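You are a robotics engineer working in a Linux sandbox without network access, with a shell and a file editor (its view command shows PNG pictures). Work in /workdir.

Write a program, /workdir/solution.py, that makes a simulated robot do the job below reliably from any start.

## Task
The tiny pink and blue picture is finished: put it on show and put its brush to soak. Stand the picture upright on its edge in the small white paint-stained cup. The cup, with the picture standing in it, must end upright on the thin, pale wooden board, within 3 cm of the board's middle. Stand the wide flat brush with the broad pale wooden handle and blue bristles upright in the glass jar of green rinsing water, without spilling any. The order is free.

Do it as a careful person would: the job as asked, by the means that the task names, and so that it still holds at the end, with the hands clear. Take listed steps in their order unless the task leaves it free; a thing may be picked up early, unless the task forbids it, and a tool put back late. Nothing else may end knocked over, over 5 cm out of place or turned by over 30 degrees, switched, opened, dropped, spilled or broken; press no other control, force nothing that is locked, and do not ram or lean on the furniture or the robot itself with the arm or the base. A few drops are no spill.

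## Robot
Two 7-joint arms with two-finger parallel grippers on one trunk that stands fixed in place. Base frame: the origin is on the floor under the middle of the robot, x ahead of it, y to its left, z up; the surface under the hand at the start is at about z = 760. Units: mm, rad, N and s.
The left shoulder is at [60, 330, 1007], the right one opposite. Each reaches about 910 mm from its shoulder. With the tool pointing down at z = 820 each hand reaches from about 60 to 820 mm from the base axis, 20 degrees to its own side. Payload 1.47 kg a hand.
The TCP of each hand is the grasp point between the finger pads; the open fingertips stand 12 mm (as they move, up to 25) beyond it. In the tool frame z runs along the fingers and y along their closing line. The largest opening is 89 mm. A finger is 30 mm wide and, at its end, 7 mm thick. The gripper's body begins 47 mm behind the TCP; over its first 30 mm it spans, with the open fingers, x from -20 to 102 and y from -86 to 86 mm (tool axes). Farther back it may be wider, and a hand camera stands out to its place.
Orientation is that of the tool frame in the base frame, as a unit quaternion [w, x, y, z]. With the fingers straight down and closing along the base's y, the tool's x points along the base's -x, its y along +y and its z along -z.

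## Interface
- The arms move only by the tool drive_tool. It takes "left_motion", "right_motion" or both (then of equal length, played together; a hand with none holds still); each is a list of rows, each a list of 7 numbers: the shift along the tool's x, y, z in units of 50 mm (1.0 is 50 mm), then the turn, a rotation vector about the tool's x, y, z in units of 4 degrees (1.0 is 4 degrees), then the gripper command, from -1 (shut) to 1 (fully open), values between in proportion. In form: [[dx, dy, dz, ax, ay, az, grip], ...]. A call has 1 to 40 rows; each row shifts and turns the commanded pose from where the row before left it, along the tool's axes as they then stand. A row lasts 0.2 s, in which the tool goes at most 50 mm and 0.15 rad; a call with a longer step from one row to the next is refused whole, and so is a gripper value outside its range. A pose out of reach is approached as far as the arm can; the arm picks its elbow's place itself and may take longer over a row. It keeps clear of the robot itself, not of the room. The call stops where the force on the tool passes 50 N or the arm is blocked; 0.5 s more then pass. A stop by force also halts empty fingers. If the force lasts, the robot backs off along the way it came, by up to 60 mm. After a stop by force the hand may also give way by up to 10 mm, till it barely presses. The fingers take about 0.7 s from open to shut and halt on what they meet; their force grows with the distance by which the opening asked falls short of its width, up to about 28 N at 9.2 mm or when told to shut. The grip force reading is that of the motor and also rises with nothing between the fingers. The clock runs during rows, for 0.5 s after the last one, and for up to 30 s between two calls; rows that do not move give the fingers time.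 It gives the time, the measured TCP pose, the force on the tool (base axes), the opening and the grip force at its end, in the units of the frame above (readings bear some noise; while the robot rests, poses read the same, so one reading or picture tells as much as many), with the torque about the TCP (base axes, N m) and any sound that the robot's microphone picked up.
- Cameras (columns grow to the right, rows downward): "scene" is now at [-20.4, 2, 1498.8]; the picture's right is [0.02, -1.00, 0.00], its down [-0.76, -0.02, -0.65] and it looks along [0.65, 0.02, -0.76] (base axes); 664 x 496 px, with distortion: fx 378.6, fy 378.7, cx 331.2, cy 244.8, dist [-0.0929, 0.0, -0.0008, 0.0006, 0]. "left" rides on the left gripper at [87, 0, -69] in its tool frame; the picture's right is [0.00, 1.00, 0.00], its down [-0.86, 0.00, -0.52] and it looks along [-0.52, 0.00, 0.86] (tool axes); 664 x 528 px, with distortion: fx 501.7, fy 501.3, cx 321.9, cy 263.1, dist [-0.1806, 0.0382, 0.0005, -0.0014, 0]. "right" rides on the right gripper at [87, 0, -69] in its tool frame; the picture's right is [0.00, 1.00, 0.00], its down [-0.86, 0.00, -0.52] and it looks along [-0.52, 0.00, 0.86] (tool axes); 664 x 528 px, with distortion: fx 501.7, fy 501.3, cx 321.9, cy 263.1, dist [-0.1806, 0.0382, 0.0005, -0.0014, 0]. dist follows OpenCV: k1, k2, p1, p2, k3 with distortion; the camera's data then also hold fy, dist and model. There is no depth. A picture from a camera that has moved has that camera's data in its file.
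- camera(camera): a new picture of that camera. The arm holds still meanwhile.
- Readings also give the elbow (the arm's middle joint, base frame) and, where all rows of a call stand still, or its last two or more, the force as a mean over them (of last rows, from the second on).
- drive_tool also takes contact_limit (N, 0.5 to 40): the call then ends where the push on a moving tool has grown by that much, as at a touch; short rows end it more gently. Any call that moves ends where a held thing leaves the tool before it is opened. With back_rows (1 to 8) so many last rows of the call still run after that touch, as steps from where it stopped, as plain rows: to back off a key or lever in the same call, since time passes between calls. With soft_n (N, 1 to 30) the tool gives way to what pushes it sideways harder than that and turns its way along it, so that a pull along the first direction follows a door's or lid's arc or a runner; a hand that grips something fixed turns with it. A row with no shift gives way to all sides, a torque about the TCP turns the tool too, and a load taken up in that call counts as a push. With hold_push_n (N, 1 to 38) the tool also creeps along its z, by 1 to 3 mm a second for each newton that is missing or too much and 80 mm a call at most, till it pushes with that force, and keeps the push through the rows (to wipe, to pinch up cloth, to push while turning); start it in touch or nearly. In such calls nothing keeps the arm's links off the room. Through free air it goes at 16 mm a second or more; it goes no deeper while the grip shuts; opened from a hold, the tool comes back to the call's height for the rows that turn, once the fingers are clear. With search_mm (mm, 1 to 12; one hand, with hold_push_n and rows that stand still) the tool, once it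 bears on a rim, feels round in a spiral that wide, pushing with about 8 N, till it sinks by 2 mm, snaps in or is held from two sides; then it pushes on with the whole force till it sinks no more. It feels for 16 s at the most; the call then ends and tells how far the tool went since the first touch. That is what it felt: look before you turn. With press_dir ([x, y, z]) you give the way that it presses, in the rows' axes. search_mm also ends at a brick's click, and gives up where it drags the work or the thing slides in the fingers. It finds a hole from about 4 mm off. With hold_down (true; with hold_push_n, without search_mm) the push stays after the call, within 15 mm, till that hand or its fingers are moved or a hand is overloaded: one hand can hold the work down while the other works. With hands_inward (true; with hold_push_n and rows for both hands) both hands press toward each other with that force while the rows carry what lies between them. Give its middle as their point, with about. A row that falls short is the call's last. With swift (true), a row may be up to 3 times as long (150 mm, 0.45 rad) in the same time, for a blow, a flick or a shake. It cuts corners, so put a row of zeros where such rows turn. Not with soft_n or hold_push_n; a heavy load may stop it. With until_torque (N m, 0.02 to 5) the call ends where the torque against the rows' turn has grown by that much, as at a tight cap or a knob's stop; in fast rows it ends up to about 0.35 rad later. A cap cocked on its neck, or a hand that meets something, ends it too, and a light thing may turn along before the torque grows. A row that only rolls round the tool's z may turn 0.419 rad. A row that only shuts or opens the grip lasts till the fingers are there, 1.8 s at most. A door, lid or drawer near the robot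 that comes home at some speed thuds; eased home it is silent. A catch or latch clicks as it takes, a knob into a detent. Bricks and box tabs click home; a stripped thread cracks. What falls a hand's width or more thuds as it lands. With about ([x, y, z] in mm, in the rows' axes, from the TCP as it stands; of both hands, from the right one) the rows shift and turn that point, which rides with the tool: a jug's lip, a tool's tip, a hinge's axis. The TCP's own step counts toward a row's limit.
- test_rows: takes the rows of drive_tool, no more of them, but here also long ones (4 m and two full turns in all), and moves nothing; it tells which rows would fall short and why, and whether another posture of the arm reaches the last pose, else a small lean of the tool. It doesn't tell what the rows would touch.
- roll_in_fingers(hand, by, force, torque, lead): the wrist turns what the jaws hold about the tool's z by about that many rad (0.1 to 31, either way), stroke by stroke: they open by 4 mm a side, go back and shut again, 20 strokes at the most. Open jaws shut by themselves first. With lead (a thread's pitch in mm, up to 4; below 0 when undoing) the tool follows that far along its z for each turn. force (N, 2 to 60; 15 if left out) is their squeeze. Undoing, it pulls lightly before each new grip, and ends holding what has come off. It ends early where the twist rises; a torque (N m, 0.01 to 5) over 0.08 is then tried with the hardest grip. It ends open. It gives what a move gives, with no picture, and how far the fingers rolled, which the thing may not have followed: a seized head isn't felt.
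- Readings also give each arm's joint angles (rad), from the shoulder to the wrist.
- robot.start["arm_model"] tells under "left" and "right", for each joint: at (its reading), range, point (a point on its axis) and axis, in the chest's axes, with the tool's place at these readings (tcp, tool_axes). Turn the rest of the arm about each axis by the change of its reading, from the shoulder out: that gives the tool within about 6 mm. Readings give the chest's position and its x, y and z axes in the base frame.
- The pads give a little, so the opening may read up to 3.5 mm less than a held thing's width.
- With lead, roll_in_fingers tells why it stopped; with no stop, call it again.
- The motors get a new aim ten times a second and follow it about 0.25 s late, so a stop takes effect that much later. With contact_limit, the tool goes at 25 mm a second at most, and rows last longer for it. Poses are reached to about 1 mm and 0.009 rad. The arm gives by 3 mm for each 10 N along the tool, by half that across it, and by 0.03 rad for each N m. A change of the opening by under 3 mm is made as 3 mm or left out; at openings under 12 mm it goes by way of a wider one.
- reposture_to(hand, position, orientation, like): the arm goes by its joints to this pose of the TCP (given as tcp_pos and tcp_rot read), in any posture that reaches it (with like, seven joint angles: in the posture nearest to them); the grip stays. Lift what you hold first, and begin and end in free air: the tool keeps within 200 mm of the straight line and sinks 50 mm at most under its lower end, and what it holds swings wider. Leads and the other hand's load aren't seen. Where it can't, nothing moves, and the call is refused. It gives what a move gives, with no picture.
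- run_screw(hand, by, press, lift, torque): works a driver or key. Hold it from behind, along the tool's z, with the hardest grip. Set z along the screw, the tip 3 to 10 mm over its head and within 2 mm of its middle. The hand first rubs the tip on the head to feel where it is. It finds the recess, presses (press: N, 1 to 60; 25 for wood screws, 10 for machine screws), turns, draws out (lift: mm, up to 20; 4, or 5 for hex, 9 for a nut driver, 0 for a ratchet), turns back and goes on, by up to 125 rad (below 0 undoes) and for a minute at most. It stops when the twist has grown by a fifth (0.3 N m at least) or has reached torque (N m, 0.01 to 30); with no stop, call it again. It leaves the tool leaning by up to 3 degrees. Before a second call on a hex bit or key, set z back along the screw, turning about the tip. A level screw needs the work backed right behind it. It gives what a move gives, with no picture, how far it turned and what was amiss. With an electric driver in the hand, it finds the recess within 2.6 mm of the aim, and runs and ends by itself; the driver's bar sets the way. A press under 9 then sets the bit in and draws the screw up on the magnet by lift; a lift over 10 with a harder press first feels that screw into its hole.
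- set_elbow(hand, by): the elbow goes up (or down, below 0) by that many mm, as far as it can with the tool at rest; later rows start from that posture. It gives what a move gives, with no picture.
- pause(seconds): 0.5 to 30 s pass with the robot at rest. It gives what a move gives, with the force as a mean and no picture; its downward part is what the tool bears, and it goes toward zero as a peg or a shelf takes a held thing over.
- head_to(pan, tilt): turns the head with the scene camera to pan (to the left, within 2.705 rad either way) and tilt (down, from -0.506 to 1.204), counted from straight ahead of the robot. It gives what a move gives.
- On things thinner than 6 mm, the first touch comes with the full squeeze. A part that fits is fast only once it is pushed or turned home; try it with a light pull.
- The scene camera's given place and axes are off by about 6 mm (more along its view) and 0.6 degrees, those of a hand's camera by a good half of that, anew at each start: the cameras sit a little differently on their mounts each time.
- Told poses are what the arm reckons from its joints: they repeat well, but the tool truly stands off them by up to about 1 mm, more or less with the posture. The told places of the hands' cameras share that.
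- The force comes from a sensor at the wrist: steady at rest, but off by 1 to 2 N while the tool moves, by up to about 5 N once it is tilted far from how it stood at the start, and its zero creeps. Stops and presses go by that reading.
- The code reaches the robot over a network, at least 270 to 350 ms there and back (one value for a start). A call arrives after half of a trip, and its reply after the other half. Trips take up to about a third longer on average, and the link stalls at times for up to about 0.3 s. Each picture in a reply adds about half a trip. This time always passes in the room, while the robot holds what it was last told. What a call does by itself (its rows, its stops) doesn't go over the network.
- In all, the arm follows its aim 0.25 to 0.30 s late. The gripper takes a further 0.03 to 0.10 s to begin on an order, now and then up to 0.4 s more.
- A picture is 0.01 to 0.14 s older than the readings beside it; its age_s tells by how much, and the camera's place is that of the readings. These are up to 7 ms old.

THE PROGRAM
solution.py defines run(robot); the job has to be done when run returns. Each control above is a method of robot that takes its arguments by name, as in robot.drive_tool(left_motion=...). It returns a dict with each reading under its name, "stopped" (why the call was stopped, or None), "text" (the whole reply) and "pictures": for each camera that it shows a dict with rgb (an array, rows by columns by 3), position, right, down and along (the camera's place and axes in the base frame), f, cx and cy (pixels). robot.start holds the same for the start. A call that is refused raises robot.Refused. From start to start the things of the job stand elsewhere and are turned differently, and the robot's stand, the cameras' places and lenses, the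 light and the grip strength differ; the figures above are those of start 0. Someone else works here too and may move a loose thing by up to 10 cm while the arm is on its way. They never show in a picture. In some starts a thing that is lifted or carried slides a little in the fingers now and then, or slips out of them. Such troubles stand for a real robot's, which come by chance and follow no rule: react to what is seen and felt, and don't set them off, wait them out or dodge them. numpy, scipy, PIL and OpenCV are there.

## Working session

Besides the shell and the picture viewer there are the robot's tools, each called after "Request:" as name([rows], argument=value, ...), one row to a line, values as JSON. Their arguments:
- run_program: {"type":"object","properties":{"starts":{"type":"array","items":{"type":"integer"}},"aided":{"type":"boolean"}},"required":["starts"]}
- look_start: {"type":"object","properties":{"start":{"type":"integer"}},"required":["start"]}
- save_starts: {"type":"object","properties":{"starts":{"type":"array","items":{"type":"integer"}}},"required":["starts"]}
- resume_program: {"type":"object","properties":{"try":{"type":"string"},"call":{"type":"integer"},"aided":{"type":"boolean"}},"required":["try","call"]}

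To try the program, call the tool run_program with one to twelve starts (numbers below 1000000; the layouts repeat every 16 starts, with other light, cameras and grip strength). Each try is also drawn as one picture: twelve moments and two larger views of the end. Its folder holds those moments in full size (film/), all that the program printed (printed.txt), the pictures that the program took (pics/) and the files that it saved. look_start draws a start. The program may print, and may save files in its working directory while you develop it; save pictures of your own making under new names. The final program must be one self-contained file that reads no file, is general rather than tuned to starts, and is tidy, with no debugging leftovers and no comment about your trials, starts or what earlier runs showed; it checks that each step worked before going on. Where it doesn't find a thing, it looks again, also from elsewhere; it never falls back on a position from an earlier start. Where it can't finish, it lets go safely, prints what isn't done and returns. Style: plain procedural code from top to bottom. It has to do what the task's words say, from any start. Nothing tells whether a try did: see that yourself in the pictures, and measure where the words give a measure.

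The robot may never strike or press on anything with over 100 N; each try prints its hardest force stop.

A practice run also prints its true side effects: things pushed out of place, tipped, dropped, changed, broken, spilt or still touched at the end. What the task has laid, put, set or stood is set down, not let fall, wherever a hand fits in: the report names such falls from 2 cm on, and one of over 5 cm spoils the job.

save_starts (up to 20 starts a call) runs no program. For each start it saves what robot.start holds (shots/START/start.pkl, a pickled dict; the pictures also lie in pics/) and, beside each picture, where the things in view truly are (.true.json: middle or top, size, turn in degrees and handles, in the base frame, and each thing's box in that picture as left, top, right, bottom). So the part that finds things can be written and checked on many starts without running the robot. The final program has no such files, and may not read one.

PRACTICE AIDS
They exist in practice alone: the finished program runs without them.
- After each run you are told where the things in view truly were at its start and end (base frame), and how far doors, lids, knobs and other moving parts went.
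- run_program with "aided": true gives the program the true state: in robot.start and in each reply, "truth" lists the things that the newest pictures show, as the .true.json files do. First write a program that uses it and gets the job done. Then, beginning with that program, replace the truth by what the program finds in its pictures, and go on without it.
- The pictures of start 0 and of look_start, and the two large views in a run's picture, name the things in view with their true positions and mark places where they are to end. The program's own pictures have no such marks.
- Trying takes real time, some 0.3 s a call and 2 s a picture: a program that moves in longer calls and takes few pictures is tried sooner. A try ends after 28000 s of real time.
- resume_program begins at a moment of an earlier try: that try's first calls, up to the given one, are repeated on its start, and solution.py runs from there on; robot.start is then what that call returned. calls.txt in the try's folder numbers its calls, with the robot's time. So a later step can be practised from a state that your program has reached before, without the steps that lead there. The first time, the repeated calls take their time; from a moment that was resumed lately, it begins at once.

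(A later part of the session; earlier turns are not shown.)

Request:
run_program(starts=[124,127,133], aided=true)

```text
start 124: the program ran to its end; ended at 675 s after 282 calls; force stops 0; side effects: none; picture: runs/032_start124/film.png
truly, at the start (base frame, mm): acrylic picture tile middle [302.0, 151.0, 762.0], turned -11.0 degrees; white mixing cup middle [480.0, 21.0, 790.0], turned 152.0 degrees; birch plaque middle [631.0, 213.0, 764.0], turned 53.0 degrees; flat wash brush middle [400.0, -52.0, 763.0], turned 89.0 degrees; rinsing jar middle [598.0, 10.0, 812.0], turned -99.0 degrees; frosted mixing slab middle [370.0, 380.0, 763.0], turned -95.0 degrees; slate bottle cap middle [662.0, -184.0, 857.0], turned -110.0 degrees; paint palette middle [364.0, -221.0, 765.0], turned -86.0 degrees; crumpled paper wad middle [497.0, -226.0, 780.0], turned -90.0 degrees
truly, at the end (base frame, mm): acrylic picture tile middle [302.0, 151.0, 762.0], turned -11.0 degrees; white mixing cup middle [432.0, 183.0, 790.0], turned -168.0 degrees; birch plaque middle [631.0, 213.0, 764.0], turned 53.0 degrees; flat wash brush middle [400.0, -52.0, 763.0], turned 89.0 degrees; rinsing jar middle [598.0, 10.0, 812.0], turned -99.0 degrees; unfinished landscape painting middle [355.0, -525.0, 766.0], turned -93.0 degrees; small test panel middle [335.0, -650.0, 762.0], turned -98.0 degrees; cream liner brush middle [374.0, -349.0, 764.0], turned 32.0 degrees; grey mixing plate middle [395.0, -385.0, 760.0], turned -90.0 degrees; blue flat brush middle [345.0, -340.0, 771.0], turned 24.0 degrees; birch spotter brush middle [367.0, -335.0, 765.0], turned 26.0 degrees; yellow yarn scrap middle [470.0, -402.0, 776.0]; amber round brush middle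 [355.0, -332.0, 764.0], turned 26.0 degrees; black rigger brush middle [354.0, -317.0, 769.0], turned 19.0 degrees; black long brush middle [338.0, -324.0, 763.0], turned 19.0 degrees; red lead box middle [472.0, -409.0, 767.0], turned -143.0 degrees
truly, parts that move: water mister trigger turns from 0 (shut) to 20 (open) degrees: -0 at the start, -0 to -0 on the way, -0 at the end

start 127: the program crashed; ended at 259 s after 124 calls; force stops 0; side effects: mixing cup tipped; picture: runs/032_start127/film.png
truly, at the start (base frame, mm): acrylic picture tile middle [340.0, -19.0, 762.0], turned -155.0 degrees; white mixing cup middle [543.0, -68.0, 790.0], turned 121.0 degrees; birch plaque middle [371.0, 168.0, 764.0], turned 58.0 degrees; flat wash brush middle [433.0, -21.0, 763.0], turned -107.0 degrees; rinsing jar middle [566.0, 152.0, 812.0], turned -130.0 degrees; frosted mixing slab middle [320.0, 330.0, 763.0], turned -95.0 degrees; slate bottle cap middle [612.0, -234.0, 857.0], turned -110.0 degrees; water mister trigger middle [700.0, 221.0, 940.0], turned to -0.0 degrees (shut 0.0, open 20.0); crumpled paper wad middle [447.0, -276.0, 780.0], turned -90.0 degrees; green yarn loop middle [485.0, -204.0, 765.0]; rust bottle cap middle [662.0, -189.0, 857.0], turned -170.0 degrees; paint palette middle [314.0, -271.0, 765.0], turned -86.0 degrees; sponge middle [470.0, 380.0, 776.0]; slate paint bottle middle [612.0, -234.0, 821.0], turned -110.0 degrees; navy bottle cap middle [625.0, -301.0, 857.0], turned -50.0 degrees; grey crochet hook middle [514.0, -253.0, 763.0], turned 101.0 degrees
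truly, at the end (base frame, mm): acrylic picture tile middle [340.0, -19.0, 762.0], turned -155.0 degrees; white mixing cup middle [572.0, -75.0, 787.0], turned 160.0 degrees; birch plaque middle [371.0, 168.0, 764.0], turned 58.0 degrees; flat wash brush middle [433.0, -21.0, 763.0], turned -107.0 degrees; rinsing jar middle [566.0, 152.0, 812.0], turned -130.0 degrees; unfinished landscape painting middle [305.0, -575.0, 766.0], turned -93.0 degrees; grey mixing plate middle [345.0, -435.0, 760.0], turned -90.0 degrees; frosted mixing slab middle [320.0, 330.0, 763.0], turned -95.0 degrees; cream liner brush middle [324.0, -399.0, 764.0], turned 32.0 degrees; yellow yarn scrap middle [420.0, -452.0, 776.0]; blue flat brush middle [295.0, -390.0, 771.0], turned 24.0 degrees; birch spotter brush middle [317.0, -385.0, 765.0], turned 26.0 degrees; red lead box middle [422.0, -459.0, 767.0], turned -143.0 degrees; amber round brush middle [305.0, -382.0, 764.0], turned 26.0 degrees; black rigger brush middle [304.0, -367.0, 769.0], turned 19.0 degrees; black long brush middle [288.0, -374.0, 763.0], turned 19.0 degrees
truly, parts that move: water mister trigger turns from 0 (shut) to 20 (open) degrees: -0 at the start, -0 to -0 on the way, -0 at the end
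Setback the right hand did not get hold of the cup
Setback the right hand did not get to [568. -15. 880.]
Traceback (most recent call last):
  File "solution.py", line 1046, in _tipcup
    hand = nearer_hand(job.at['cup']); rot = tool_axes(bearing(hand, job.at['cup']) + 1.57 * SIDE[hand])
                       ~~~~~~^^^^^^^
KeyError: 'cup'

start 133: the program ran to its end; ended at 640 s after 272 calls; force stops 0; side effects: mixing cup tipped; mixing cup was dropped, not set down; picture: runs/032_start133/film.png
truly, at the start (base frame, mm): acrylic picture tile middle [414.0, -27.0, 762.0], turned 155.0 degrees; white mixing cup middle [642.0, -74.0, 790.0], turned -51.0 degrees; birch plaque middle [530.0, 46.0, 764.0], turned 78.0 degrees; flat wash brush middle [409.0, -158.0, 763.0], turned -9.0 degrees; rinsing jar middle [666.0, 200.0, 812.0], turned -167.0 degrees; paint palette middle [414.0, -271.0, 765.0], turned -86.0 degrees; crumpled paper wad middle [547.0, -276.0, 780.0], turned -90.0 degrees; green round brush middle [413.0, -338.0, 763.0], turned 4.0 degrees; teal filbert brush middle [509.0, -332.0, 766.0], turned 25.0 degrees; black rigger brush middle [404.0, -367.0, 769.0], turned 19.0 degrees; slate blue brush middle [402.0, -360.0, 763.0], turned 14.0 degrees; blue flat brush middle [395.0, -390.0, 771.0], turned 24.0 degrees; silver shader brush middle [376.0, -357.0, 764.0], turned 12.0 degrees; slate bottle cap middle [712.0, -234.0, 857.0], turned -110.0 degrees; amber round brush middle [405.0, -382.0, 764.0], turned 26.0 degrees; black detail brush middle [355.0, -351.0, 762.0], turned 8.0 degrees
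truly, at the end (base frame, mm): acrylic picture tile middle [414.0, -27.0, 762.0], turned 155.0 degrees; white mixing cup middle [456.0, 140.0, 787.0], turned 72.0 degrees; birch plaque middle [530.0, 46.0, 764.0], turned 78.0 degrees; flat wash brush middle [409.0, -158.0, 763.0], turned -9.0 degrees; rinsing jar middle [666.0, 200.0, 812.0], turned -167.0 degrees; unfinished landscape painting middle [405.0, -575.0, 766.0], turned -93.0 degrees; blue flat brush middle [395.0, -390.0, 771.0], turned 24.0 degrees; cream liner brush middle [424.0, -399.0, 764.0], turned 32.0 degrees; birch spotter brush middle [417.0, -385.0, 765.0], turned 26.0 degrees; black long brush middle [388.0, -374.0, 763.0], turned 19.0 degrees; frosted mixing slab middle [420.0, 330.0, 763.0], turned -95.0 degrees; amber round brush middle [405.0, -382.0, 764.0], turned 26.0 degrees; black rigger brush middle [404.0, -367.0, 769.0], turned 19.0 degrees; grey mixing plate middle [445.0, -435.0, 760.0], turned -90.0 degrees; silver shader brush middle [376.0, -357.0, 764.0], turned 12.0 degrees; black detail brush middle [355.0, -351.0, 762.0], turned 8.0 degrees
truly, parts that move: water mister trigger turns from 0 (shut) to 20 (open) degrees: -0 at the start, -0 to -0 on the way, -0 at the end
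Setback the left hand was stopped early at [332. 187. 937.]
```

```bash
cd /workdir; ls; ls runs | tail -20; cat dev/mk.sh; wc -l dev/part*.py; cat dev/x_tipcup.py
```

```text
dev
pics
runs
shots
solution.py
start0
027_start119
028_start118
029_start124
029_start125
029_start126
029_start127
029_start128
029_start129
029_start130
029_start131
029_start132
029_start133
029_start134
029_start135
030_start124
031_start124
031_start132
032_start124
032_start127
032_start133
#!/bin/bash
cd /workdir/dev
cat part1.py part2.py part3.py > core.py
if [ "$1" = final ]; then cp core.py ../solution.py; else cat core.py footer.py $1 > ../solution.py; fi
python -c "import ast;ast.parse(open('/workdir/solution.py').read())" && wc -l core.py
  297 dev/part1.py
  374 dev/part2.py
  286 dev/part3.py
  957 total

_move0 = move
def move(job, hand, point, rot, step=40.0):
    _move0(job, hand, point, rot, step)
    if _sys._getframe(1).f_code.co_name == 'right_cup' and hand in job.grips: look(job, hand)
def _tipcup(robot):
    robot = _Proxy(robot)
    job = SimpleNamespace(robot=robot, readings=robot.start, opening=dict.fromkeys(SIDE, 88.0), camera_shift={}, grips={}, load=None, at={}, stood=set(), tries=Counter(), setbacks=Counter(), misses=Counter())
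    job.gains = {camera: white_balance(pic) for camera, pic in robot.start["pictures"].items()}
    job.aim = {hand: measured(job, hand) for hand in SIDE}
    robot.head_to(pan=0.0, tilt=0.95)
    survey(job)
    spots = [(x, y) for x in range(330, 600, 30) for y in range(-80, 220, 30)]
    free = max(spots, key=lambda p: min(beside(n, q, np.array(p)) - 60 * (n == 'jar') for n, q in job.at.items() if n != 'cup'))
    for k, sw in enumerate((1.3, -2.0, -1.1, 2.6, 0.3)):
        try:
            hand = nearer_hand(job.at['cup']); rot = tool_axes(bearing(hand, job.at['cup']) + 1.57 * SIDE[hand])
            job.opening[hand] = 80
            cup = close_look(job, hand, 'cup', job.at['cup'], rot); z = resting_height(job, 'cup', cup)
            _move0(job, hand, at_height(cup, 900), rot); feel(job, hand, at_height(cup, z - 2), rot, 5, 3); grip(job, hand, 'cup', CUP_WIDTH, CUP_SQUEEZE)
            _move0(job, hand, at_height(cup, 950), rot)
            yaw = bearing(hand, free) + sw
            _move0(job, hand, at_height(free, 950), tool_axes(yaw))
            r2 = tool_axes(yaw, lean_toward(yaw, 1.0) if sw == 0 else lean_toward(yaw, 0.95))
            drive(job, hand, at_height(free, 950), r2); r2 = job.aim[hand][1]
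            feel(job, hand, at_height(free, 800), r2, 5, 2, 60); release(job, hand, 88); back_off(job, hand, 80); rise(job, hand)
            del job.at['cup']
            look_over(job)
            right_cup(job)
            survey(job)
        except Setback as e:
            print('Setback', e); let_go(job); survey(job)
run = _tipcup
```

```bash
cd /workdir; cat dev/part1.py
```

```text
"""Stand the picture tile in the cup, the cup on the board, and the brush in the jar.

The cup goes to the board first. The tile and the brush lie flat, so one hand picks each of them up
from above and tilts it, and the other hand takes it by its upper end and lowers it into its vessel.
Lengths are in mm and angles in rad. The pose of a thing is (x, y, height of its top face, yaw).
"""
from collections import Counter
from contextlib import suppress
from types import SimpleNamespace

import cv2
import numpy as np
from scipy import ndimage
from scipy.spatial.transform import Rotation

TABLE = 760.0
TABLE_TINT = np.array([1.07, 1.0, 0.855])
DOWN = np.array([0.0, 0.0, -1.0])
SIDE = {"left": 1.0, "right": -1.0}
OTHER = {"left": "right", "right": "left"}

# How each thing looks: the size and height of the face that is sought (for the jar, its water), the
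# depth and taper of the wall under that face, the picture channel in which its outline stands out,
# the score of a clear match, the yaws to try in degrees, and its colour patches as (colour, range
# along it, range to each side, depth under the face).
LOOKS = {
    "board": dict(size=(120, 80), top=9, wall=(0, 1), edge="warmth", clear=0.33, yaws=range(0, 180, 4),
                  patches=[("wood", (-54, 54), (29, 35), 0)]),
    "cup": dict(size=(64.5,), top=60, wall=(60, 0.7), edge="paleness", clear=0.45, yaws=[0],
                patches=[("white", (-20, 20), (7, 20), 0)]),
    "jar": dict(size=(77,), top=56, wall=(50, 1), edge="g", clear=0.3, yaws=[0],
                patches=[("water", (-25, 25), (8, 25), 0)]),
    "brush": dict(size=(148, 16), top=6, wall=(0, 1), edge="value", clear=0.35, yaws=range(0, 360, 3),
                  patches=[("wood", (-68, 18), (0, 3), 0), ("white", (30, 48), (0, 3), 0),
                           ("blue", (59, 69), (0, 3), 0)]),
    "tile": dict(size=(68, 40), top=4, wall=(0, 1), edge="b", clear=0.28, yaws=range(0, 180, 6),
                 patches=[("blue", (-28, 28), (0, 3), 0), ("pink", (-28, 28), (14, 17), 0)]),
    # After a slip the cup may lie on its side, flaring toward its rim, and a flat thing stand on its edge.
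    "fallen cup": dict(size=(63, 56), top=28, wall=(0, 1), edge="paleness", clear=0.4, yaws=range(0, 360, 6),
                       patches=[("white", (-24, 24), (7, 18), 0)], flare=0.0055),
    "fallen brush": dict(size=(148, 5), top=16, wall=(16, 1), edge="value", clear=0.45, yaws=range(0, 360, 2),
                         patches=[("wood", (-68, 18), (0, 1), 3), ("white", (30, 48), (0, 1), 3),
                                  ("blue", (59, 69), (0, 1), 3)]),
    "fallen tile": dict(size=(68, 4), top=41, wall=(41, 1), edge="b", clear=0.4, yaws=range(0, 180, 3),
                        patches=[("blue", (-28, 28), (0, 1), 24), ("pink", (-28, 28), (0, 1), 3)]),
}
FAINT = 0.1  # the score that is enough to see a thing again at its last place
CELL = 2.0

# How the flat things are held: their measures, how far below the middle the first hand may grip, how
# much of the upper end the second hand takes, and the lean at which they are left in their vessel.
FLAT = {
    "tile": dict(length=68, width=41, thick=4, grips=(12,), overlap=20, lean=0.0),
    "brush": dict(length=148, width=16, thick=6, grips=(5, -22, 32), overlap=30, lean=0.19),
}
# The vessels' rim and inner floor, counted from the face that is sought.
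VESSELS = {"cup": dict(rim=0, floor=-56), "jar": dict(rim=49, floor=-51)}
GOALS = {"cup": "board", "tile": "cup", "brush": "jar"}

SHOULDER = {"left": (60.0, 330.0), "right": (60.0, -330.0)}
PARKED_JOINTS = [0.2, -0.8, -0.6, 2.4, -0.4, 1.4, 0.4]
MIDDLE = (480.0, 40.0)  # of the work area
HOVER = 955.0  # at this height a hand and what it carries flat pass over the work
HIGH = 1020.0  # and at this height over the tall things behind it
HANDOVER_SPOTS = [(x, y, 945.0) for x in (400, 450, 500) for y in range(-80, 121, 40)]
SEARCH_SPOTS = [(x, y) for x in (550, 350) for y in (50, -130, 230)]
SEARCH_VIEWS = [(0.0, 0.4, 0), (2.35, 0.0, 70), (-2.35, 0.0, 70)]  # the hand's swing, lean and shift, search by search
CUP_OPENING, CUP_WIDTH, CUP_SQUEEZE = 80.0, 61.5, 57.0
CUP_CARRY = 833.0  # the cup is carried round the jar, just high enough to clear the board
CUP_TILT = 1.43  # the turn that stands a fallen cup up
TRIES = 10


class Setback(Exception):
    """A step did not work out; the job goes on from a new look at the table."""


class Moved(Setback):
    """A thing has been moved while a hand was on its way to it."""


# ---------------------------------------------------------------- geometry

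def wrap(angle):
    return (angle + np.pi) % (2 * np.pi) - np.pi


def same_axis(yaw, near):
    """Of a yaw and its opposite, the one that is closer to near."""
    return near + wrap(2 * (yaw - near)) / 2


def heading(yaw):
    return np.array([np.cos(yaw), np.sin(yaw), 0.0])


def spin(yaw):
    return np.array([[np.cos(yaw), -np.sin(yaw)], [np.sin(yaw), np.cos(yaw)]])


def at_height(xy, z):
    """One point or many, put at height z."""
    xy = np.asarray(xy, float)[..., :2]
    return np.concatenate([xy, np.full_like(xy[..., :1], z)], -1)


def apart(a, b):
    return np.hypot(a[0] - b[0], a[1] - b[1])


def turn(rotation_vector):
    return Rotation.from_rotvec(rotation_vector).as_matrix()


def turn_between(a, b):
    return Rotation.from_matrix(a.T @ b).as_rotvec()


def axes(x, z):
    return np.column_stack([x, np.cross(z, x), z])


def tool_axes(yaw, lean=(0.0, 0.0, 0.0)):
    """A tool that points down with its camera side toward yaw, then leaned by a rotation vector."""
    return turn(lean) @ axes(heading(yaw), DOWN)


def lean_toward(yaw, angle):
    return angle * np.cross(DOWN, heading(yaw))


def leaning(yaw, angle):
    """A tool with its camera side toward yaw that points down and, by the angle, toward that side."""
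    return tool_axes(yaw, lean_toward(yaw, angle))


def yaw_and_lean(rot):
    normal = np.cross(DOWN, rot[:, 2])
    lean = normal / np.sinc(np.arccos(np.clip(DOWN @ rot[:, 2], -1, 1)) / np.pi)
    x = turn(-lean) @ rot[:, 0]
    return np.arctan2(x[1], x[0]), lean


def bearing(hand, point):
    return np.arctan2(point[1] - SHOULDER[hand][1], point[0] - SHOULDER[hand][0])


def fingertip(opening):
    """How far the fingertips stand beyond the TCP."""
    return np.interp(opening, [0, 16, 40, 56, 72, 89], [24.6, 24.8, 23.7, 21.4, 17.6, 12.0])


def beside(name, pose, points):
    """Level distance of points from a thing's outline; below zero inside it."""
    half = np.array(LOOKS[name]["size"]) / 2
    local = (np.asarray(points)[..., :2] - pose[:2]) @ spin(pose[3])
    if len(half) == 1:
        return np.linalg.norm(local, axis=-1) - half[0]
    excess = abs(local) - half
    return np.linalg.norm(np.maximum(excess, 0), axis=-1) + np.minimum(excess.max(-1), 0)


# ---------------------------------------------------------------- pictures

def ramp(x, zero, one):
    return np.clip((x - zero) / (one - zero), 0, 1)


def white_balance(pic):
    """Gains that undo a camera's colour cast, from a picture whose dark parts are the table."""
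    pixels = cv2.GaussianBlur(pic["rgb"].astype(np.float32), (0, 0), 1.5).reshape(-1, 3)
    value = pixels.max(1)
    low, high = np.percentile(value, (5, 30))
    dark = pixels[(value >= low) & (value <= high)].mean(0) + 5
    return (TABLE_TINT * dark[1] / dark) ** 0.85


def add_channels(pic, gains):
    """Add the edge channels and a map from 0 to 1 for each colour; glare may hide a glossy colour."""
    balanced = np.where(pic["rgb"] < 250, np.minimum(pic["rgb"] * gains, 255), 255)
    r, g, b = cv2.split(cv2.GaussianBlur(balanced.astype(np.float32), (0, 0), 0.6))
    value, least = np.maximum(np.maximum(r, g), b), np.minimum(np.minimum(r, g), b)
    red, blue = np.log((r + 5) / (g + 5)), np.log((b + 5) / (g + 5))
    glare = 0.5 * ramp(least, 170, 230)
    return dict(
        pic, g=g, b=2 * b, value=value, paleness=2 * least - value, warmth=1.4 * r - b,
        wood=ramp(r - b, 28, 50) * ramp(red, -0.06, 0.0) * ramp(blue, -0.12, -0.22),
        blue=np.maximum(glare, ramp(b - r, 4, 16) * ramp(blue, -0.08, 0.0)),
        pink=np.maximum(glare, ramp(red, 0.0, 0.08) * ramp(blue, -0.26, -0.16) * ramp(r, 40, 60)),
        water=np.maximum(glare, ramp(red, -0.05, -0.13) * ramp(red, -0.55, -0.42) * ramp(blue, -0.4, -0.3)
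                         * ramp(blue, 0.0, -0.07) * ramp(g, 45, 70)),
        white=ramp(least, 35, 55) * ramp(abs(red), 0.2, 0.12) * ramp(blue, -0.32, -0.22))


def sample(pic, channel, points, outside=0.0):
    """A channel's values where the camera sees a two-dimensional array of points."""
    rays = points - pic["position"]
    depth = np.maximum(rays @ pic["along"], 1.0)
    x, y = rays @ pic["right"] / depth, rays @ pic["down"] / depth
    k1, k2, p1, p2, k3 = pic["dist"]
    r2 = np.minimum(x * x + y * y, 2.0)
    gain = 1 + r2 * (k1 + r2 * (k2 + r2 * k3))
    u = pic["cx"] + pic["f"] * (x * gain + 2 * p1 * x * y + p2 * (r2 + 2 * x * x))
    v = pic["cy"] + pic["fy"] * (y * gain + p1 * (r2 + 2 * y * y) + 2 * p2 * x * y)
    return cv2.remap(pic[channel], u.astype(np.float32), v.astype(np.float32), cv2.INTER_LINEAR, borderValue=outside)


def outline(name):
    """Points round a thing's top face, from its middle, and their outward normals."""
    half = np.array(LOOKS[name]["size"]) / 2
    if len(half) == 1:
        normals = np.array([heading(a)[:2] for a in np.radians(range(0, 360, 5))])
        return half * normals, normals
    points, normals = [], []
    for normal in np.array([(1.0, 0.0), (0.0, 1.0), (-1.0, 0.0), (0.0, -1.0)]):
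        extent = half @ abs(normal[::-1]) - 3
        for t in np.linspace(-extent, extent, 10 + int(extent / 5)):
            points.append(normal * half + t * normal[::-1])
            normals.append(normal)
    flare = LOOKS[name].get("flare", 0)
    return np.array([(u, v * (1 + flare * u)) for u, v in points]), np.array(normals)


def colour_patches(name):
    """Each colour of a thing, with the depth and the points from its middle where that colour shows."""
    for colour, along, across, depth in LOOKS[name]["patches"]:
        points = [(u, side * v) for u in np.linspace(*along, 6) for v in across for side in (1, -1)]
        yield colour, depth, np.array(points)


def colour_score(pic, name, pose):
    """How well a thing's colours show at a pose; what lies outside the picture counts half."""
    return np.prod([sample(pic, colour, at_height([pose[:2] + xy @ spin(pose[3]).T], pose[2] - depth), 0.5).mean()
                    for colour, depth, xy in colour_patches(name)])


def rough_matches(pic, name, centre, span):
    """The few best poses within span of centre, by colours and outline."""
    looks = LOOKS[name]
    n = int((span + np.linalg.norm(looks["size"]) / 2) / CELL) + 3
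    shifts = np.dstack(np.mgrid[-n:n + 1, -n:n + 1]) * CELL
    grid = at_height(shifts + centre[:2], centre[2])
    patches = [(sample(pic, colour, grid + depth * DOWN), xy) for colour, depth, xy in colour_patches(name)]
    slope = np.nan_to_num(np.gradient(cv2.GaussianBlur(sample(pic, looks["edge"], grid, np.nan), (5, 5), 0.9)))
    slope /= np.hypot(*slope) + 3
    likely = cv2.blur(patches[0][0], (int(min(looks["size"]) / CELL),) * 2) > 0.15
    cells = np.flatnonzero(likely & (abs(shifts).max(2) <= span))
    rim, normals = outline(name)

    def under(image, xy, yaw):
        return image.take(cells[:, None] + np.rint(xy @ spin(yaw).T / CELL).astype(int) @ (2 * n + 1, 1))

    score, best_yaw = np.zeros((2, *likely.shape))
    for yaw in np.radians(looks["yaws"]):
        colour = np.prod([under(image, xy, yaw).mean(1) for image, xy in patches], 0)
        edge = -sum(under(slope[k], rim, yaw) @ (normals @ spin(yaw)[k]) for k in (0, 1)) / len(rim)
        better = colour * edge > score.flat[cells]
        score.flat[cells[better]], best_yaw.flat[cells[better]] = (colour * edge)[better], yaw
    peaks = (score == ndimage.maximum_filter(score, 9)) & (score > 0.03)
    return list(np.c_[grid[peaks], best_yaw[peaks]][np.argsort(-score[peaks])][:8])


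def fit_outline(pic, name, guess):
    """Fit a thing's silhouette to the picture's edges; gives its pose and the share of it that fits."""
    looks, eye, pose = LOOKS[name], pic["position"], np.array(guess, float)
    depth, taper = looks["wall"]
    pixel = np.linalg.norm(pose[:3] - eye) / pic["f"]
    near = max(1.3, pixel)
    stiffness = np.array([0.02, 0.02, 4.0 if pic["calibrated"] else (0.3 * pixel) ** 2, 50.0])
    for window in (6, 4, 3, 3):
        arms, normals = (a @ spin(pose[3]).T for a in outline(name))
        height = eye[2] - pose[2]
        top = pose[:2] + arms
        foot = eye[:2] + (pose[:2] + taper * arms - eye[:2]) * height / (height + depth)
        wall_shows = ((foot - top) * normals).sum(1, keepdims=True) > 0
        points = np.where(wall_shows, foot, top)
        plain = ~wall_shows[:, 0] | (name != "jar")  # the jar's rings and label hide the near side of its water

        offsets = np.arange(-window - 2 * pixel, window + 2 * pixel, max(0.3, pixel / 2))
        lines = points[:, None] + offsets[:, None] * normals[:, None]
        tangents = (normals @ spin(np.pi / 2).T)[:, None]
        profiles = np.mean([sample(pic, looks["edge"], at_height(lines + t * tangents, pose[2]), np.nan)
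                            for t in (-1, 0, 1)], 0)
        fall = np.nan_to_num(-ndimage.gaussian_filter1d(profiles, 1.5, axis=1, order=1, mode="nearest"))
        steepest = fall.argmax(1)
        strong = plain & (fall.max(1) > 2.5) & (steepest > 0) & (steepest < len(offsets) - 1)

        effect = np.c_[normals, ((points - eye[:2]) * normals).sum(1) / height, -(arms * tangents[:, 0]).sum(1)]
        effect *= np.where(wall_shows, height / (height + depth), 1)
        change = np.zeros(4)
        for slack in (4, 2, 1, 1, 0.7):
            miss = offsets[steepest] - effect @ change
            weighted = effect.T * strong / (1 + (miss / (slack * near)) ** 2) ** 2
            change = np.linalg.solve(weighted @ effect + np.diag(stiffness),
                                     weighted @ offsets[steepest] + stiffness * (guess - pose))
        pose += change
    return pose, np.mean(strong & (abs(miss) < near), where=plain)
```

```bash
cd /workdir; cat dev/part2.py
```

```text
# ---------------------------------------------------------------- motion

def measured(job, hand):
    w, x, y, z = job.readings[hand + "_tcp_rot"]
    return np.array(job.readings[hand + "_tcp_pos"], float), Rotation.from_quat([x, y, z, w]).as_matrix()


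def check_grips(job):
    """Raise if a hand has lost what it held."""
    for hand, (name, width) in job.grips.items():
        if abs(job.readings[hand + "_width"] - width) > 2.5:
            del job.grips[hand]
            raise Setback(f"the {name} has slipped in the {hand} hand")


def drive(job, hand, point, rot, step=40.0, **options):
    """Drive straight toward a pose, never swinging the camera past the shoulder; tells if it got there."""
    point = np.asarray(point, float)
    start, start_rot = job.aim[hand]
    (yaw0, lean0), (yaw1, lean1) = yaw_and_lean(start_rot), yaw_and_lean(rot)
    wound = bearing(hand, start) + SIDE[hand] * job.readings[hand + "_joint angles"][6]
    yaw0 = wound + wrap(yaw0 - wound)
    yaw1 = bearing(hand, point) + wrap(yaw1 - bearing(hand, point))
    angle = abs(yaw1 - yaw0) + np.linalg.norm(lean1 - lean0)
    count = 1 + int(max(np.linalg.norm(point - start) / step, angle / 0.14))
    poses = [(start + t * (point - start), tool_axes(yaw0 + t * (yaw1 - yaw0), lean0 + t * (lean1 - lean0)))
             for t in np.linspace(0, 1, count + 1)]
    rows = np.array([[*(rot_a.T @ (b - a) / 50), *(np.degrees(turn_between(rot_a, rot_b)) / 4),
                      job.opening[hand] / 44.5 - 1] for (a, rot_a), (b, rot_b) in zip(poses, poses[1:])])
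    for first in range(0, count, 40):
        job.readings = job.robot.drive_tool(**{hand + "_motion": rows[first:first + 40].tolist()}, **options)
        if job.readings["stopped"]:
            break
    now, now_rot = measured(job, hand)
    shift, twist = now - point, turn_between(rot, now_rot)
    arrived = not job.readings["stopped"] and np.linalg.norm(shift) < 3.5 and np.linalg.norm(twist) < 0.04
    # Rows count from the commanded pose, which the readings give only with noise.
    job.aim[hand] = (point + shift / 2, rot @ turn(twist / 2)) if arrived else (now, now_rot)
    check_grips(job)
    return arrived


def move(job, hand, point, rot, step=40.0):
    """Go through free air, and make sure of having arrived."""
    if not drive(job, hand, point, rot, step):
        if job.readings["stopped"] or not drive(job, hand, point, rot, step):
            raise Setback(f"the {hand} hand did not get to {np.round(point)}")


def feel(job, hand, point, rot, step, force, leeway=0.0):
    """Creep toward a pose; tells if it touched, which it may only within leeway of the pose."""
    for _ in range(2):
        if drive(job, hand, point, rot, step, contact_limit=force):
            return False
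        if job.readings["stopped"] and np.linalg.norm(job.aim[hand][0] - point) < leeway:
            return True
    raise Setback(f"the {hand} hand was stopped early at {np.round(job.aim[hand][0])}")


def set_fingers(job, hand, opening):
    job.opening[hand] = opening
    job.readings = job.robot.drive_tool(**{hand + "_motion": [[0, 0, 0, 0, 0, 0, opening / 44.5 - 1]]})
    return job.readings[hand + "_width"]


def grip(job, hand, name, width, squeeze=0.0):
    """Close the fingers toward squeeze; they have to come to rest at the thing's width."""
    opening = job.opening[hand]
    if abs(set_fingers(job, hand, squeeze) - width) > 2.5:
        set_fingers(job, hand, opening)
        raise Setback(f"the {hand} hand did not get hold of the {name}")
    job.grips[hand] = (name, width)


def release(job, hand, opening):
    job.grips.pop(hand, None)
    if set_fingers(job, hand, opening) < opening - 4:
        set_fingers(job, hand, opening)


def back_off(job, hand, distance):
    point, rot = job.aim[hand]
    move(job, hand, point - distance * rot[:, 2], rot, 15)


def rise(job, hand, height=HOVER):
    point, rot = job.aim[hand]
    if point[2] < height - 5:
        drive(job, hand, at_height(point, height), rot, 20)


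def park(job, hand):
    """Take a hand to its own side, out of the other's way and the head's view, into its usual posture."""
    berth = np.array([300.0, 520.0 * SIDE[hand], HIGH])
    if apart(job.aim[hand][0], berth) > 20:
        rise(job, hand)
        arrived = drive(job, hand, berth, tool_axes(bearing(hand, berth)))
        if arrived and abs(np.subtract(job.readings[hand + "_joint angles"], PARKED_JOINTS)).max() > 0.25:
            with suppress(job.robot.Refused):
                job.readings = job.robot.reposture_to(hand=hand, position=job.readings[hand + "_tcp_pos"],
                                                      orientation=job.readings[hand + "_tcp_rot"], like=PARKED_JOINTS)
            job.aim[hand] = measured(job, hand)


# ---------------------------------------------------------------- looking

def look(job, camera):
    pic = job.robot.camera(camera=camera)["pictures"][camera]
    pic = dict(pic, **{key: np.array(pic[key], float) for key in ("position", "right", "down", "along")})
    pic["calibrated"] = camera in job.camera_shift
    if pic["calibrated"]:
        pic["position"] += measured(job, camera)[1] @ job.camera_shift[camera]
    return add_channels(pic, job.gains[camera])


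def on_board(job, point):
    return "board" in job.at and beside("board", job.at["board"], point) < 0


def resting_height(job, name, point):
    """The height of a thing's top where it rests at point, on the table or on the board."""
    return TABLE + LOOKS[name]["top"] + (LOOKS["board"]["top"] if name != "board" and on_board(job, point) else 0)


def matches(job, pic, name, centre, span):
    """Where a thing may rest within span of centre, as (score from 0 to 1, pose), the best first."""
    eye, found = pic["position"], []
    guesses = rough_matches(pic, name, at_height(centre, resting_height(job, name, centre)), span)
    if name in job.at and apart(job.at[name], centre) < span:
        guesses.append(job.at[name].copy())
    for guess in guesses:
        guess[:3] = eye + (guess[:3] - eye) * (resting_height(job, name, guess) - eye[2]) / (guess[2] - eye[2])
        pose, fit = fit_outline(pic, name, guess)
        found.append((colour_score(pic, name, pose) * fit ** 2, pose))
    return sorted((match for match in found if match[0] >= FAINT), key=lambda match: -match[0])


def spot(job, pic, name, centre, span):
    """The pose of a thing within span of centre, or None; a faint match counts only at its last place."""
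    for score, pose in matches(job, pic, name, centre, span)[:1]:
        last = job.at.get(name)
        if name in ("board", "tile") and last is not None:  # they look the same from both ends
            pose[3] = same_axis(pose[3], last[3])
        leeway = 6 + 0.03 * np.linalg.norm(pose[:3] - pic["position"])
        if score >= LOOKS[name]["clear"] or last is not None and apart(pose, last) < leeway:
            return pose
    return None


def view_from(job, hand, point, rot, height):
    """Go over a point, as near as the arm reaches with ease, and take a picture."""
    park(job, OTHER[hand])
    rise(job, hand, height)
    excess = max(0, apart(point, SHOULDER[hand]) - 650)
    drive(job, hand, at_height(point, height) - excess * heading(bearing(hand, point)), rot)
    return look(job, hand)


def close_look(job, hand, name, guess, rot, height=HOVER):
    """Measure a thing from above, changing the viewpoint if glare hides it or it is off centre."""
    for shift in ((25, 0, 0), (0, 55, 0), (0, -55, 0), (-30, 0, 0)):
        point = guess[:3] + rot @ np.subtract(shift, (0, 0, height - guess[2]))
        pose = spot(job, view_from(job, hand, point, rot, height), name, guess, 130)
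        if pose is not None:
            job.at[name] = pose
            if apart(pose, guess) < 25:
                return pose
            guess = pose
    raise Setback(f"the {name} is not where it was seen")


def check_unmoved(name, pose, last, leeway):
    if apart(pose, last) > leeway or abs(wrap(pose[3] - last[3])) > 0.25:
        raise Moved(f"the {name} has been moved")


def confirm(job, hand, name, height=HOVER):
    """Make sure that a thing is still in its place, if need be from higher up, and give that place."""
    last, (point, rot) = job.at[name], job.aim[hand]
    pose = spot(job, look(job, hand), name, last, 110)
    if pose is None or apart(pose, last) > 5:
        pose = close_look(job, hand, name, last, rot, height)
        check_unmoved(name, pose, last, 10)
        move(job, hand, at_height(point, height), rot, 20)
        feel(job, hand, point, rot, 5, 3)
    return pose


def nearer_hand(point):
    return min(SIDE, key=lambda hand: apart(point, SHOULDER[hand]))


def leads(job, name, overview):
    """Where a thing may be: its last place, what the head sees, then what the hands see all over the table."""
    if name in job.at:
        yield job.at[name]
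    for _, pose in matches(job, overview, name, MIDDLE, 360)[:3]:
        yield pose
    swing, lean, shift = SEARCH_VIEWS[job.misses[name] % len(SEARCH_VIEWS)]
    for point in SEARCH_SPOTS:
        hand = nearer_hand(point)
        yaw = bearing(hand, point) + swing
        pic = view_from(job, hand, at_height(point, 0) + shift * heading(yaw), leaning(yaw, lean), HIGH)
        for _, pose in matches(job, pic, name, point, 200)[:1]:
            yield pose


def locate(job, name, overview):
    """Unless a thing stands in its vessel or the head sees it at its last place, seek it with the hand cameras."""
    if name in job.stood or name in job.at and spot(job, overview, name, job.at[name], 24) is not None:
        return
    for guess in leads(job, name, overview):
        hand = nearer_hand(guess)
        yaw, lean = bearing(hand, guess), 0.0
        if name == "fallen cup":  # it shows best from straight above, a thing on its edge from the side
            lean = 0.35
        elif name.startswith("fallen"):
            yaw = same_axis(guess[3] + np.pi / 2, yaw)
        with suppress(Setback):
            close_look(job, hand, name, guess, leaning(yaw, lean), HIGH)
            return
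    job.at.pop(name, None)
    job.misses[name] += 1


def calibrate(job, hand):
    """Find how the hand's camera sits off its given place, by seeing one thing from three sides."""
    for name in sorted(job.at, key=lambda name: abs(apart(job.at[name], SHOULDER[hand]) - 450)):
        terms, errors, place = [], [], job.at[name]
        for swing in np.array([2.1, 0.0, -2.1]) * np.copysign(1, SIDE[hand] * job.readings[hand + "_joint angles"][6]):
            rot = tool_axes(bearing(hand, place) + swing)
            pose = spot(job, view_from(job, hand, place[:3] + 25 * rot[:, 0], rot, HOVER), name, place, 50)
            if pose is not None:
                terms.append(np.c_[-measured(job, hand)[1], np.eye(3, 2)])
                errors.append(pose[:3] - (0, 0, resting_height(job, name, pose)))
        if len(terms) >= 2:
            solution = np.linalg.lstsq(np.vstack(terms), np.hstack(errors), rcond=None)[0]
            if abs(np.vstack(terms) @ solution - np.hstack(errors)).max() < 3.5 and np.linalg.norm(solution[:3]) < 16:
                job.camera_shift[hand] = solution[:3]
                return


def look_over(job):
    """Clear the head's view and take a picture of the whole table."""
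    for hand in SIDE:
        park(job, hand)
    return look(job, "scene")


def survey(job):
    """Bring the places of all things up to date."""
    overview = look_over(job)
    for name in ("board", "cup", "brush"):
        locate(job, name, overview)
    for hand in SIDE:
        if hand not in job.camera_shift:
            calibrate(job, hand)
    for name in ("tile", "jar"):
        locate(job, name, overview)


def find_fallen(job, name):
    """The pose of a thing that is not to be seen resting in its usual way."""
    locate(job, "fallen " + name, look_over(job))
    if "fallen " + name not in job.at:
        raise Setback(f"the {name} is nowhere to be seen")
    return job.at.pop("fallen " + name)


def need(job, *names):
    for name in names:
        if name not in job.at:
            raise Setback(f"the {name} is nowhere to be seen")


# ---------------------------------------------------------------- choosing hand and way

def hand_shape(opening):
    """Corner points of the fingers, their links, the gripper's body and the camera, in the tool frame."""
    finger, link = opening / 2 + 12, 51 + 0.39 * opening
    corners = [(15, opening / 2 + 8, fingertip(opening)), (0, opening / 2 + 8, fingertip(opening)), (15, finger, -20),
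               (10, (finger + link) / 2, -33), (10, link, -45), (22, 52, -47), (22, 0, -47), (35, 52, -130)]
    camera = [(110, 0, -75), (90, 13, -62), (90, -13, -62), (60, 0, -100)]
    return np.array([(i * x, j * y, z) for x, y, z in corners for i in (1, -1) for j in (1, -1)] + camera)


def summit(job, name):
    """The height of a thing together with what may stand in it."""
    inside = [FLAT[n]["length"] + VESSELS[name]["floor"] for n in job.stood if GOALS[n] == name]
    return job.at[name][2] + max([VESSELS[name]["rim"] if name in VESSELS else 0] + inside)


def hanging_height(job, name):
    """The TCP's height at which a hanging thing passes over the work, however far it slides in the fingers."""
    return max(summit(job, other) for other in job.at) + FLAT[name]["length"] + fingertip(0)


def clearance(job, points, skip):
    """The least gap between points and the things not in skip. Behind far things there may be tall clutter."""
    gaps = [np.maximum(beside(name, pose, points) - 2, points[:, 2] - summit(job, name)).min()
            for name, pose in job.at.items() if name not in skip]
    back = max([640] + [job.at[name][0] + 50 for name in skip])
    return min(gaps + [25, 12 + (back - points[:, 0].max()) / 2])


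def ease(hand, point, yaw=None):
    """Zero or less: how well an arm reaches a point, with its camera side toward yaw."""
    distance = apart(point, SHOULDER[hand])
    swing = 0 if yaw is None else abs(np.degrees(wrap(yaw - bearing(hand, point))))
    return -0.005 * distance + 0.1 * min(0, 620 - distance) + 2 * min(0, 680 - distance) + 3 * min(0, 162 - swing)


def plan_cup(job):
    """The hand, its camera's swing from the arm's bearing, and the point by way of which the cup goes."""
    cup, board = job.at["cup"][:3], job.at["board"][:3]
    shape = np.vstack([hand_shape(CUP_OPENING), [33 * heading(a) for a in np.radians(range(0, 360, 45))]])
    places, plans = np.array(list(job.at.values()))[:, :3], []
    for hand in SIDE:
        for swing in np.radians(range(-160, 161, 10)):
            for detour in (0, -80, 80, -160, 160):
                via = (cup + board) / 2 + detour * heading(np.arctan2(*(board - cup)[1::-1]) + np.pi / 2)
                via = np.clip(via, places.min(0), places.max(0))  # outside the work area lies clutter
                way = [cup - (0, 0, 2), *at_height(np.linspace([cup, via], [via, board], 6).reshape(-1, 3), CUP_CARRY),
                       board + (0, 0, 58)]
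                points = np.vstack([p + shape @ tool_axes(bearing(hand, p) + swing).T for p in way])
                merit = clearance(job, points, ["cup", "board"]) + sum(ease(hand, p) for p in (cup, via, board))
                plans.append((merit - 0.02 * abs(detour) - 0.5 * abs(swing), hand, swing, via))
    return max(plans, key=lambda plan: plan[0])[1:]


def plan_righting(job, point, yaw):
    """The hand that stands the fallen cup up, with its axes as it takes the cup and as it sets it down."""
    plans = []
    for hand in SIDE:
        for swing in (-1.0, 1.0, -1.4, 1.4, -1.8, 1.8):  # leaning straight outward would stretch the wrist
            rots = leaning(yaw, -0.44), leaning(bearing(hand, point) + swing, CUP_TILT - 0.44)
            room = clearance(job, np.vstack([point + hand_shape(88) @ rot.T for rot in rots]), [])
            plans.append((room + ease(hand, point, yaw) - abs(abs(swing) - 1.4), hand, *rots))
    return max(plans, key=lambda plan: plan[0])[1:]


def flat_grip(pose, plan):
    """The TCP's place and yaw for a planned grip on a flat thing."""
    toward = pose[3] + np.pi * plan.reverse
    return pose[:3] + plan.offset * heading(toward), toward + np.pi * plan.camera_up


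def plan_flat(job, name):
    """Choose the hand that picks a flat thing up, whether its rear end is to go down first, how far
    below the middle it is gripped, and whether the camera is on the side of the upper end."""
    pose, opening = job.at[name], FLAT[name]["width"] + 16
    tips = resting_height(job, name, pose) - LOOKS[name]["top"] + fingertip(opening)
    skip = [name, "board"] if on_board(job, pose) else [name]

    def merit(plan):
        point, yaw = flat_grip(pose, plan)
        room = clearance(job, at_height(point, tips) + hand_shape(opening) @ tool_axes(yaw).T, skip)
        reach = ease(plan.hand, point, yaw) + ease(OTHER[plan.hand], job.at[GOALS[name]])
        return room + reach - 8 * plan.camera_up - 0.3 * abs(plan.offset)

    return max((SimpleNamespace(hand=hand, reverse=reverse, offset=offset, camera_up=camera_up)
                for hand in SIDE for reverse in range(2 if name == "tile" else 1)
                for offset in FLAT[name]["grips"] for camera_up in range(2)), key=merit)


def plan_handover(job, origin):
    """A point between the arms where a thing that slips has bare table under it."""
    def merit(point):
        room = min(beside(name, pose, point) for name, pose in job.at.items())
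        return min(room, 120) - 0.1 * apart(point, origin) - 0.1 * abs(point[1])

    return np.array(max(HANDOVER_SPOTS, key=merit))
```

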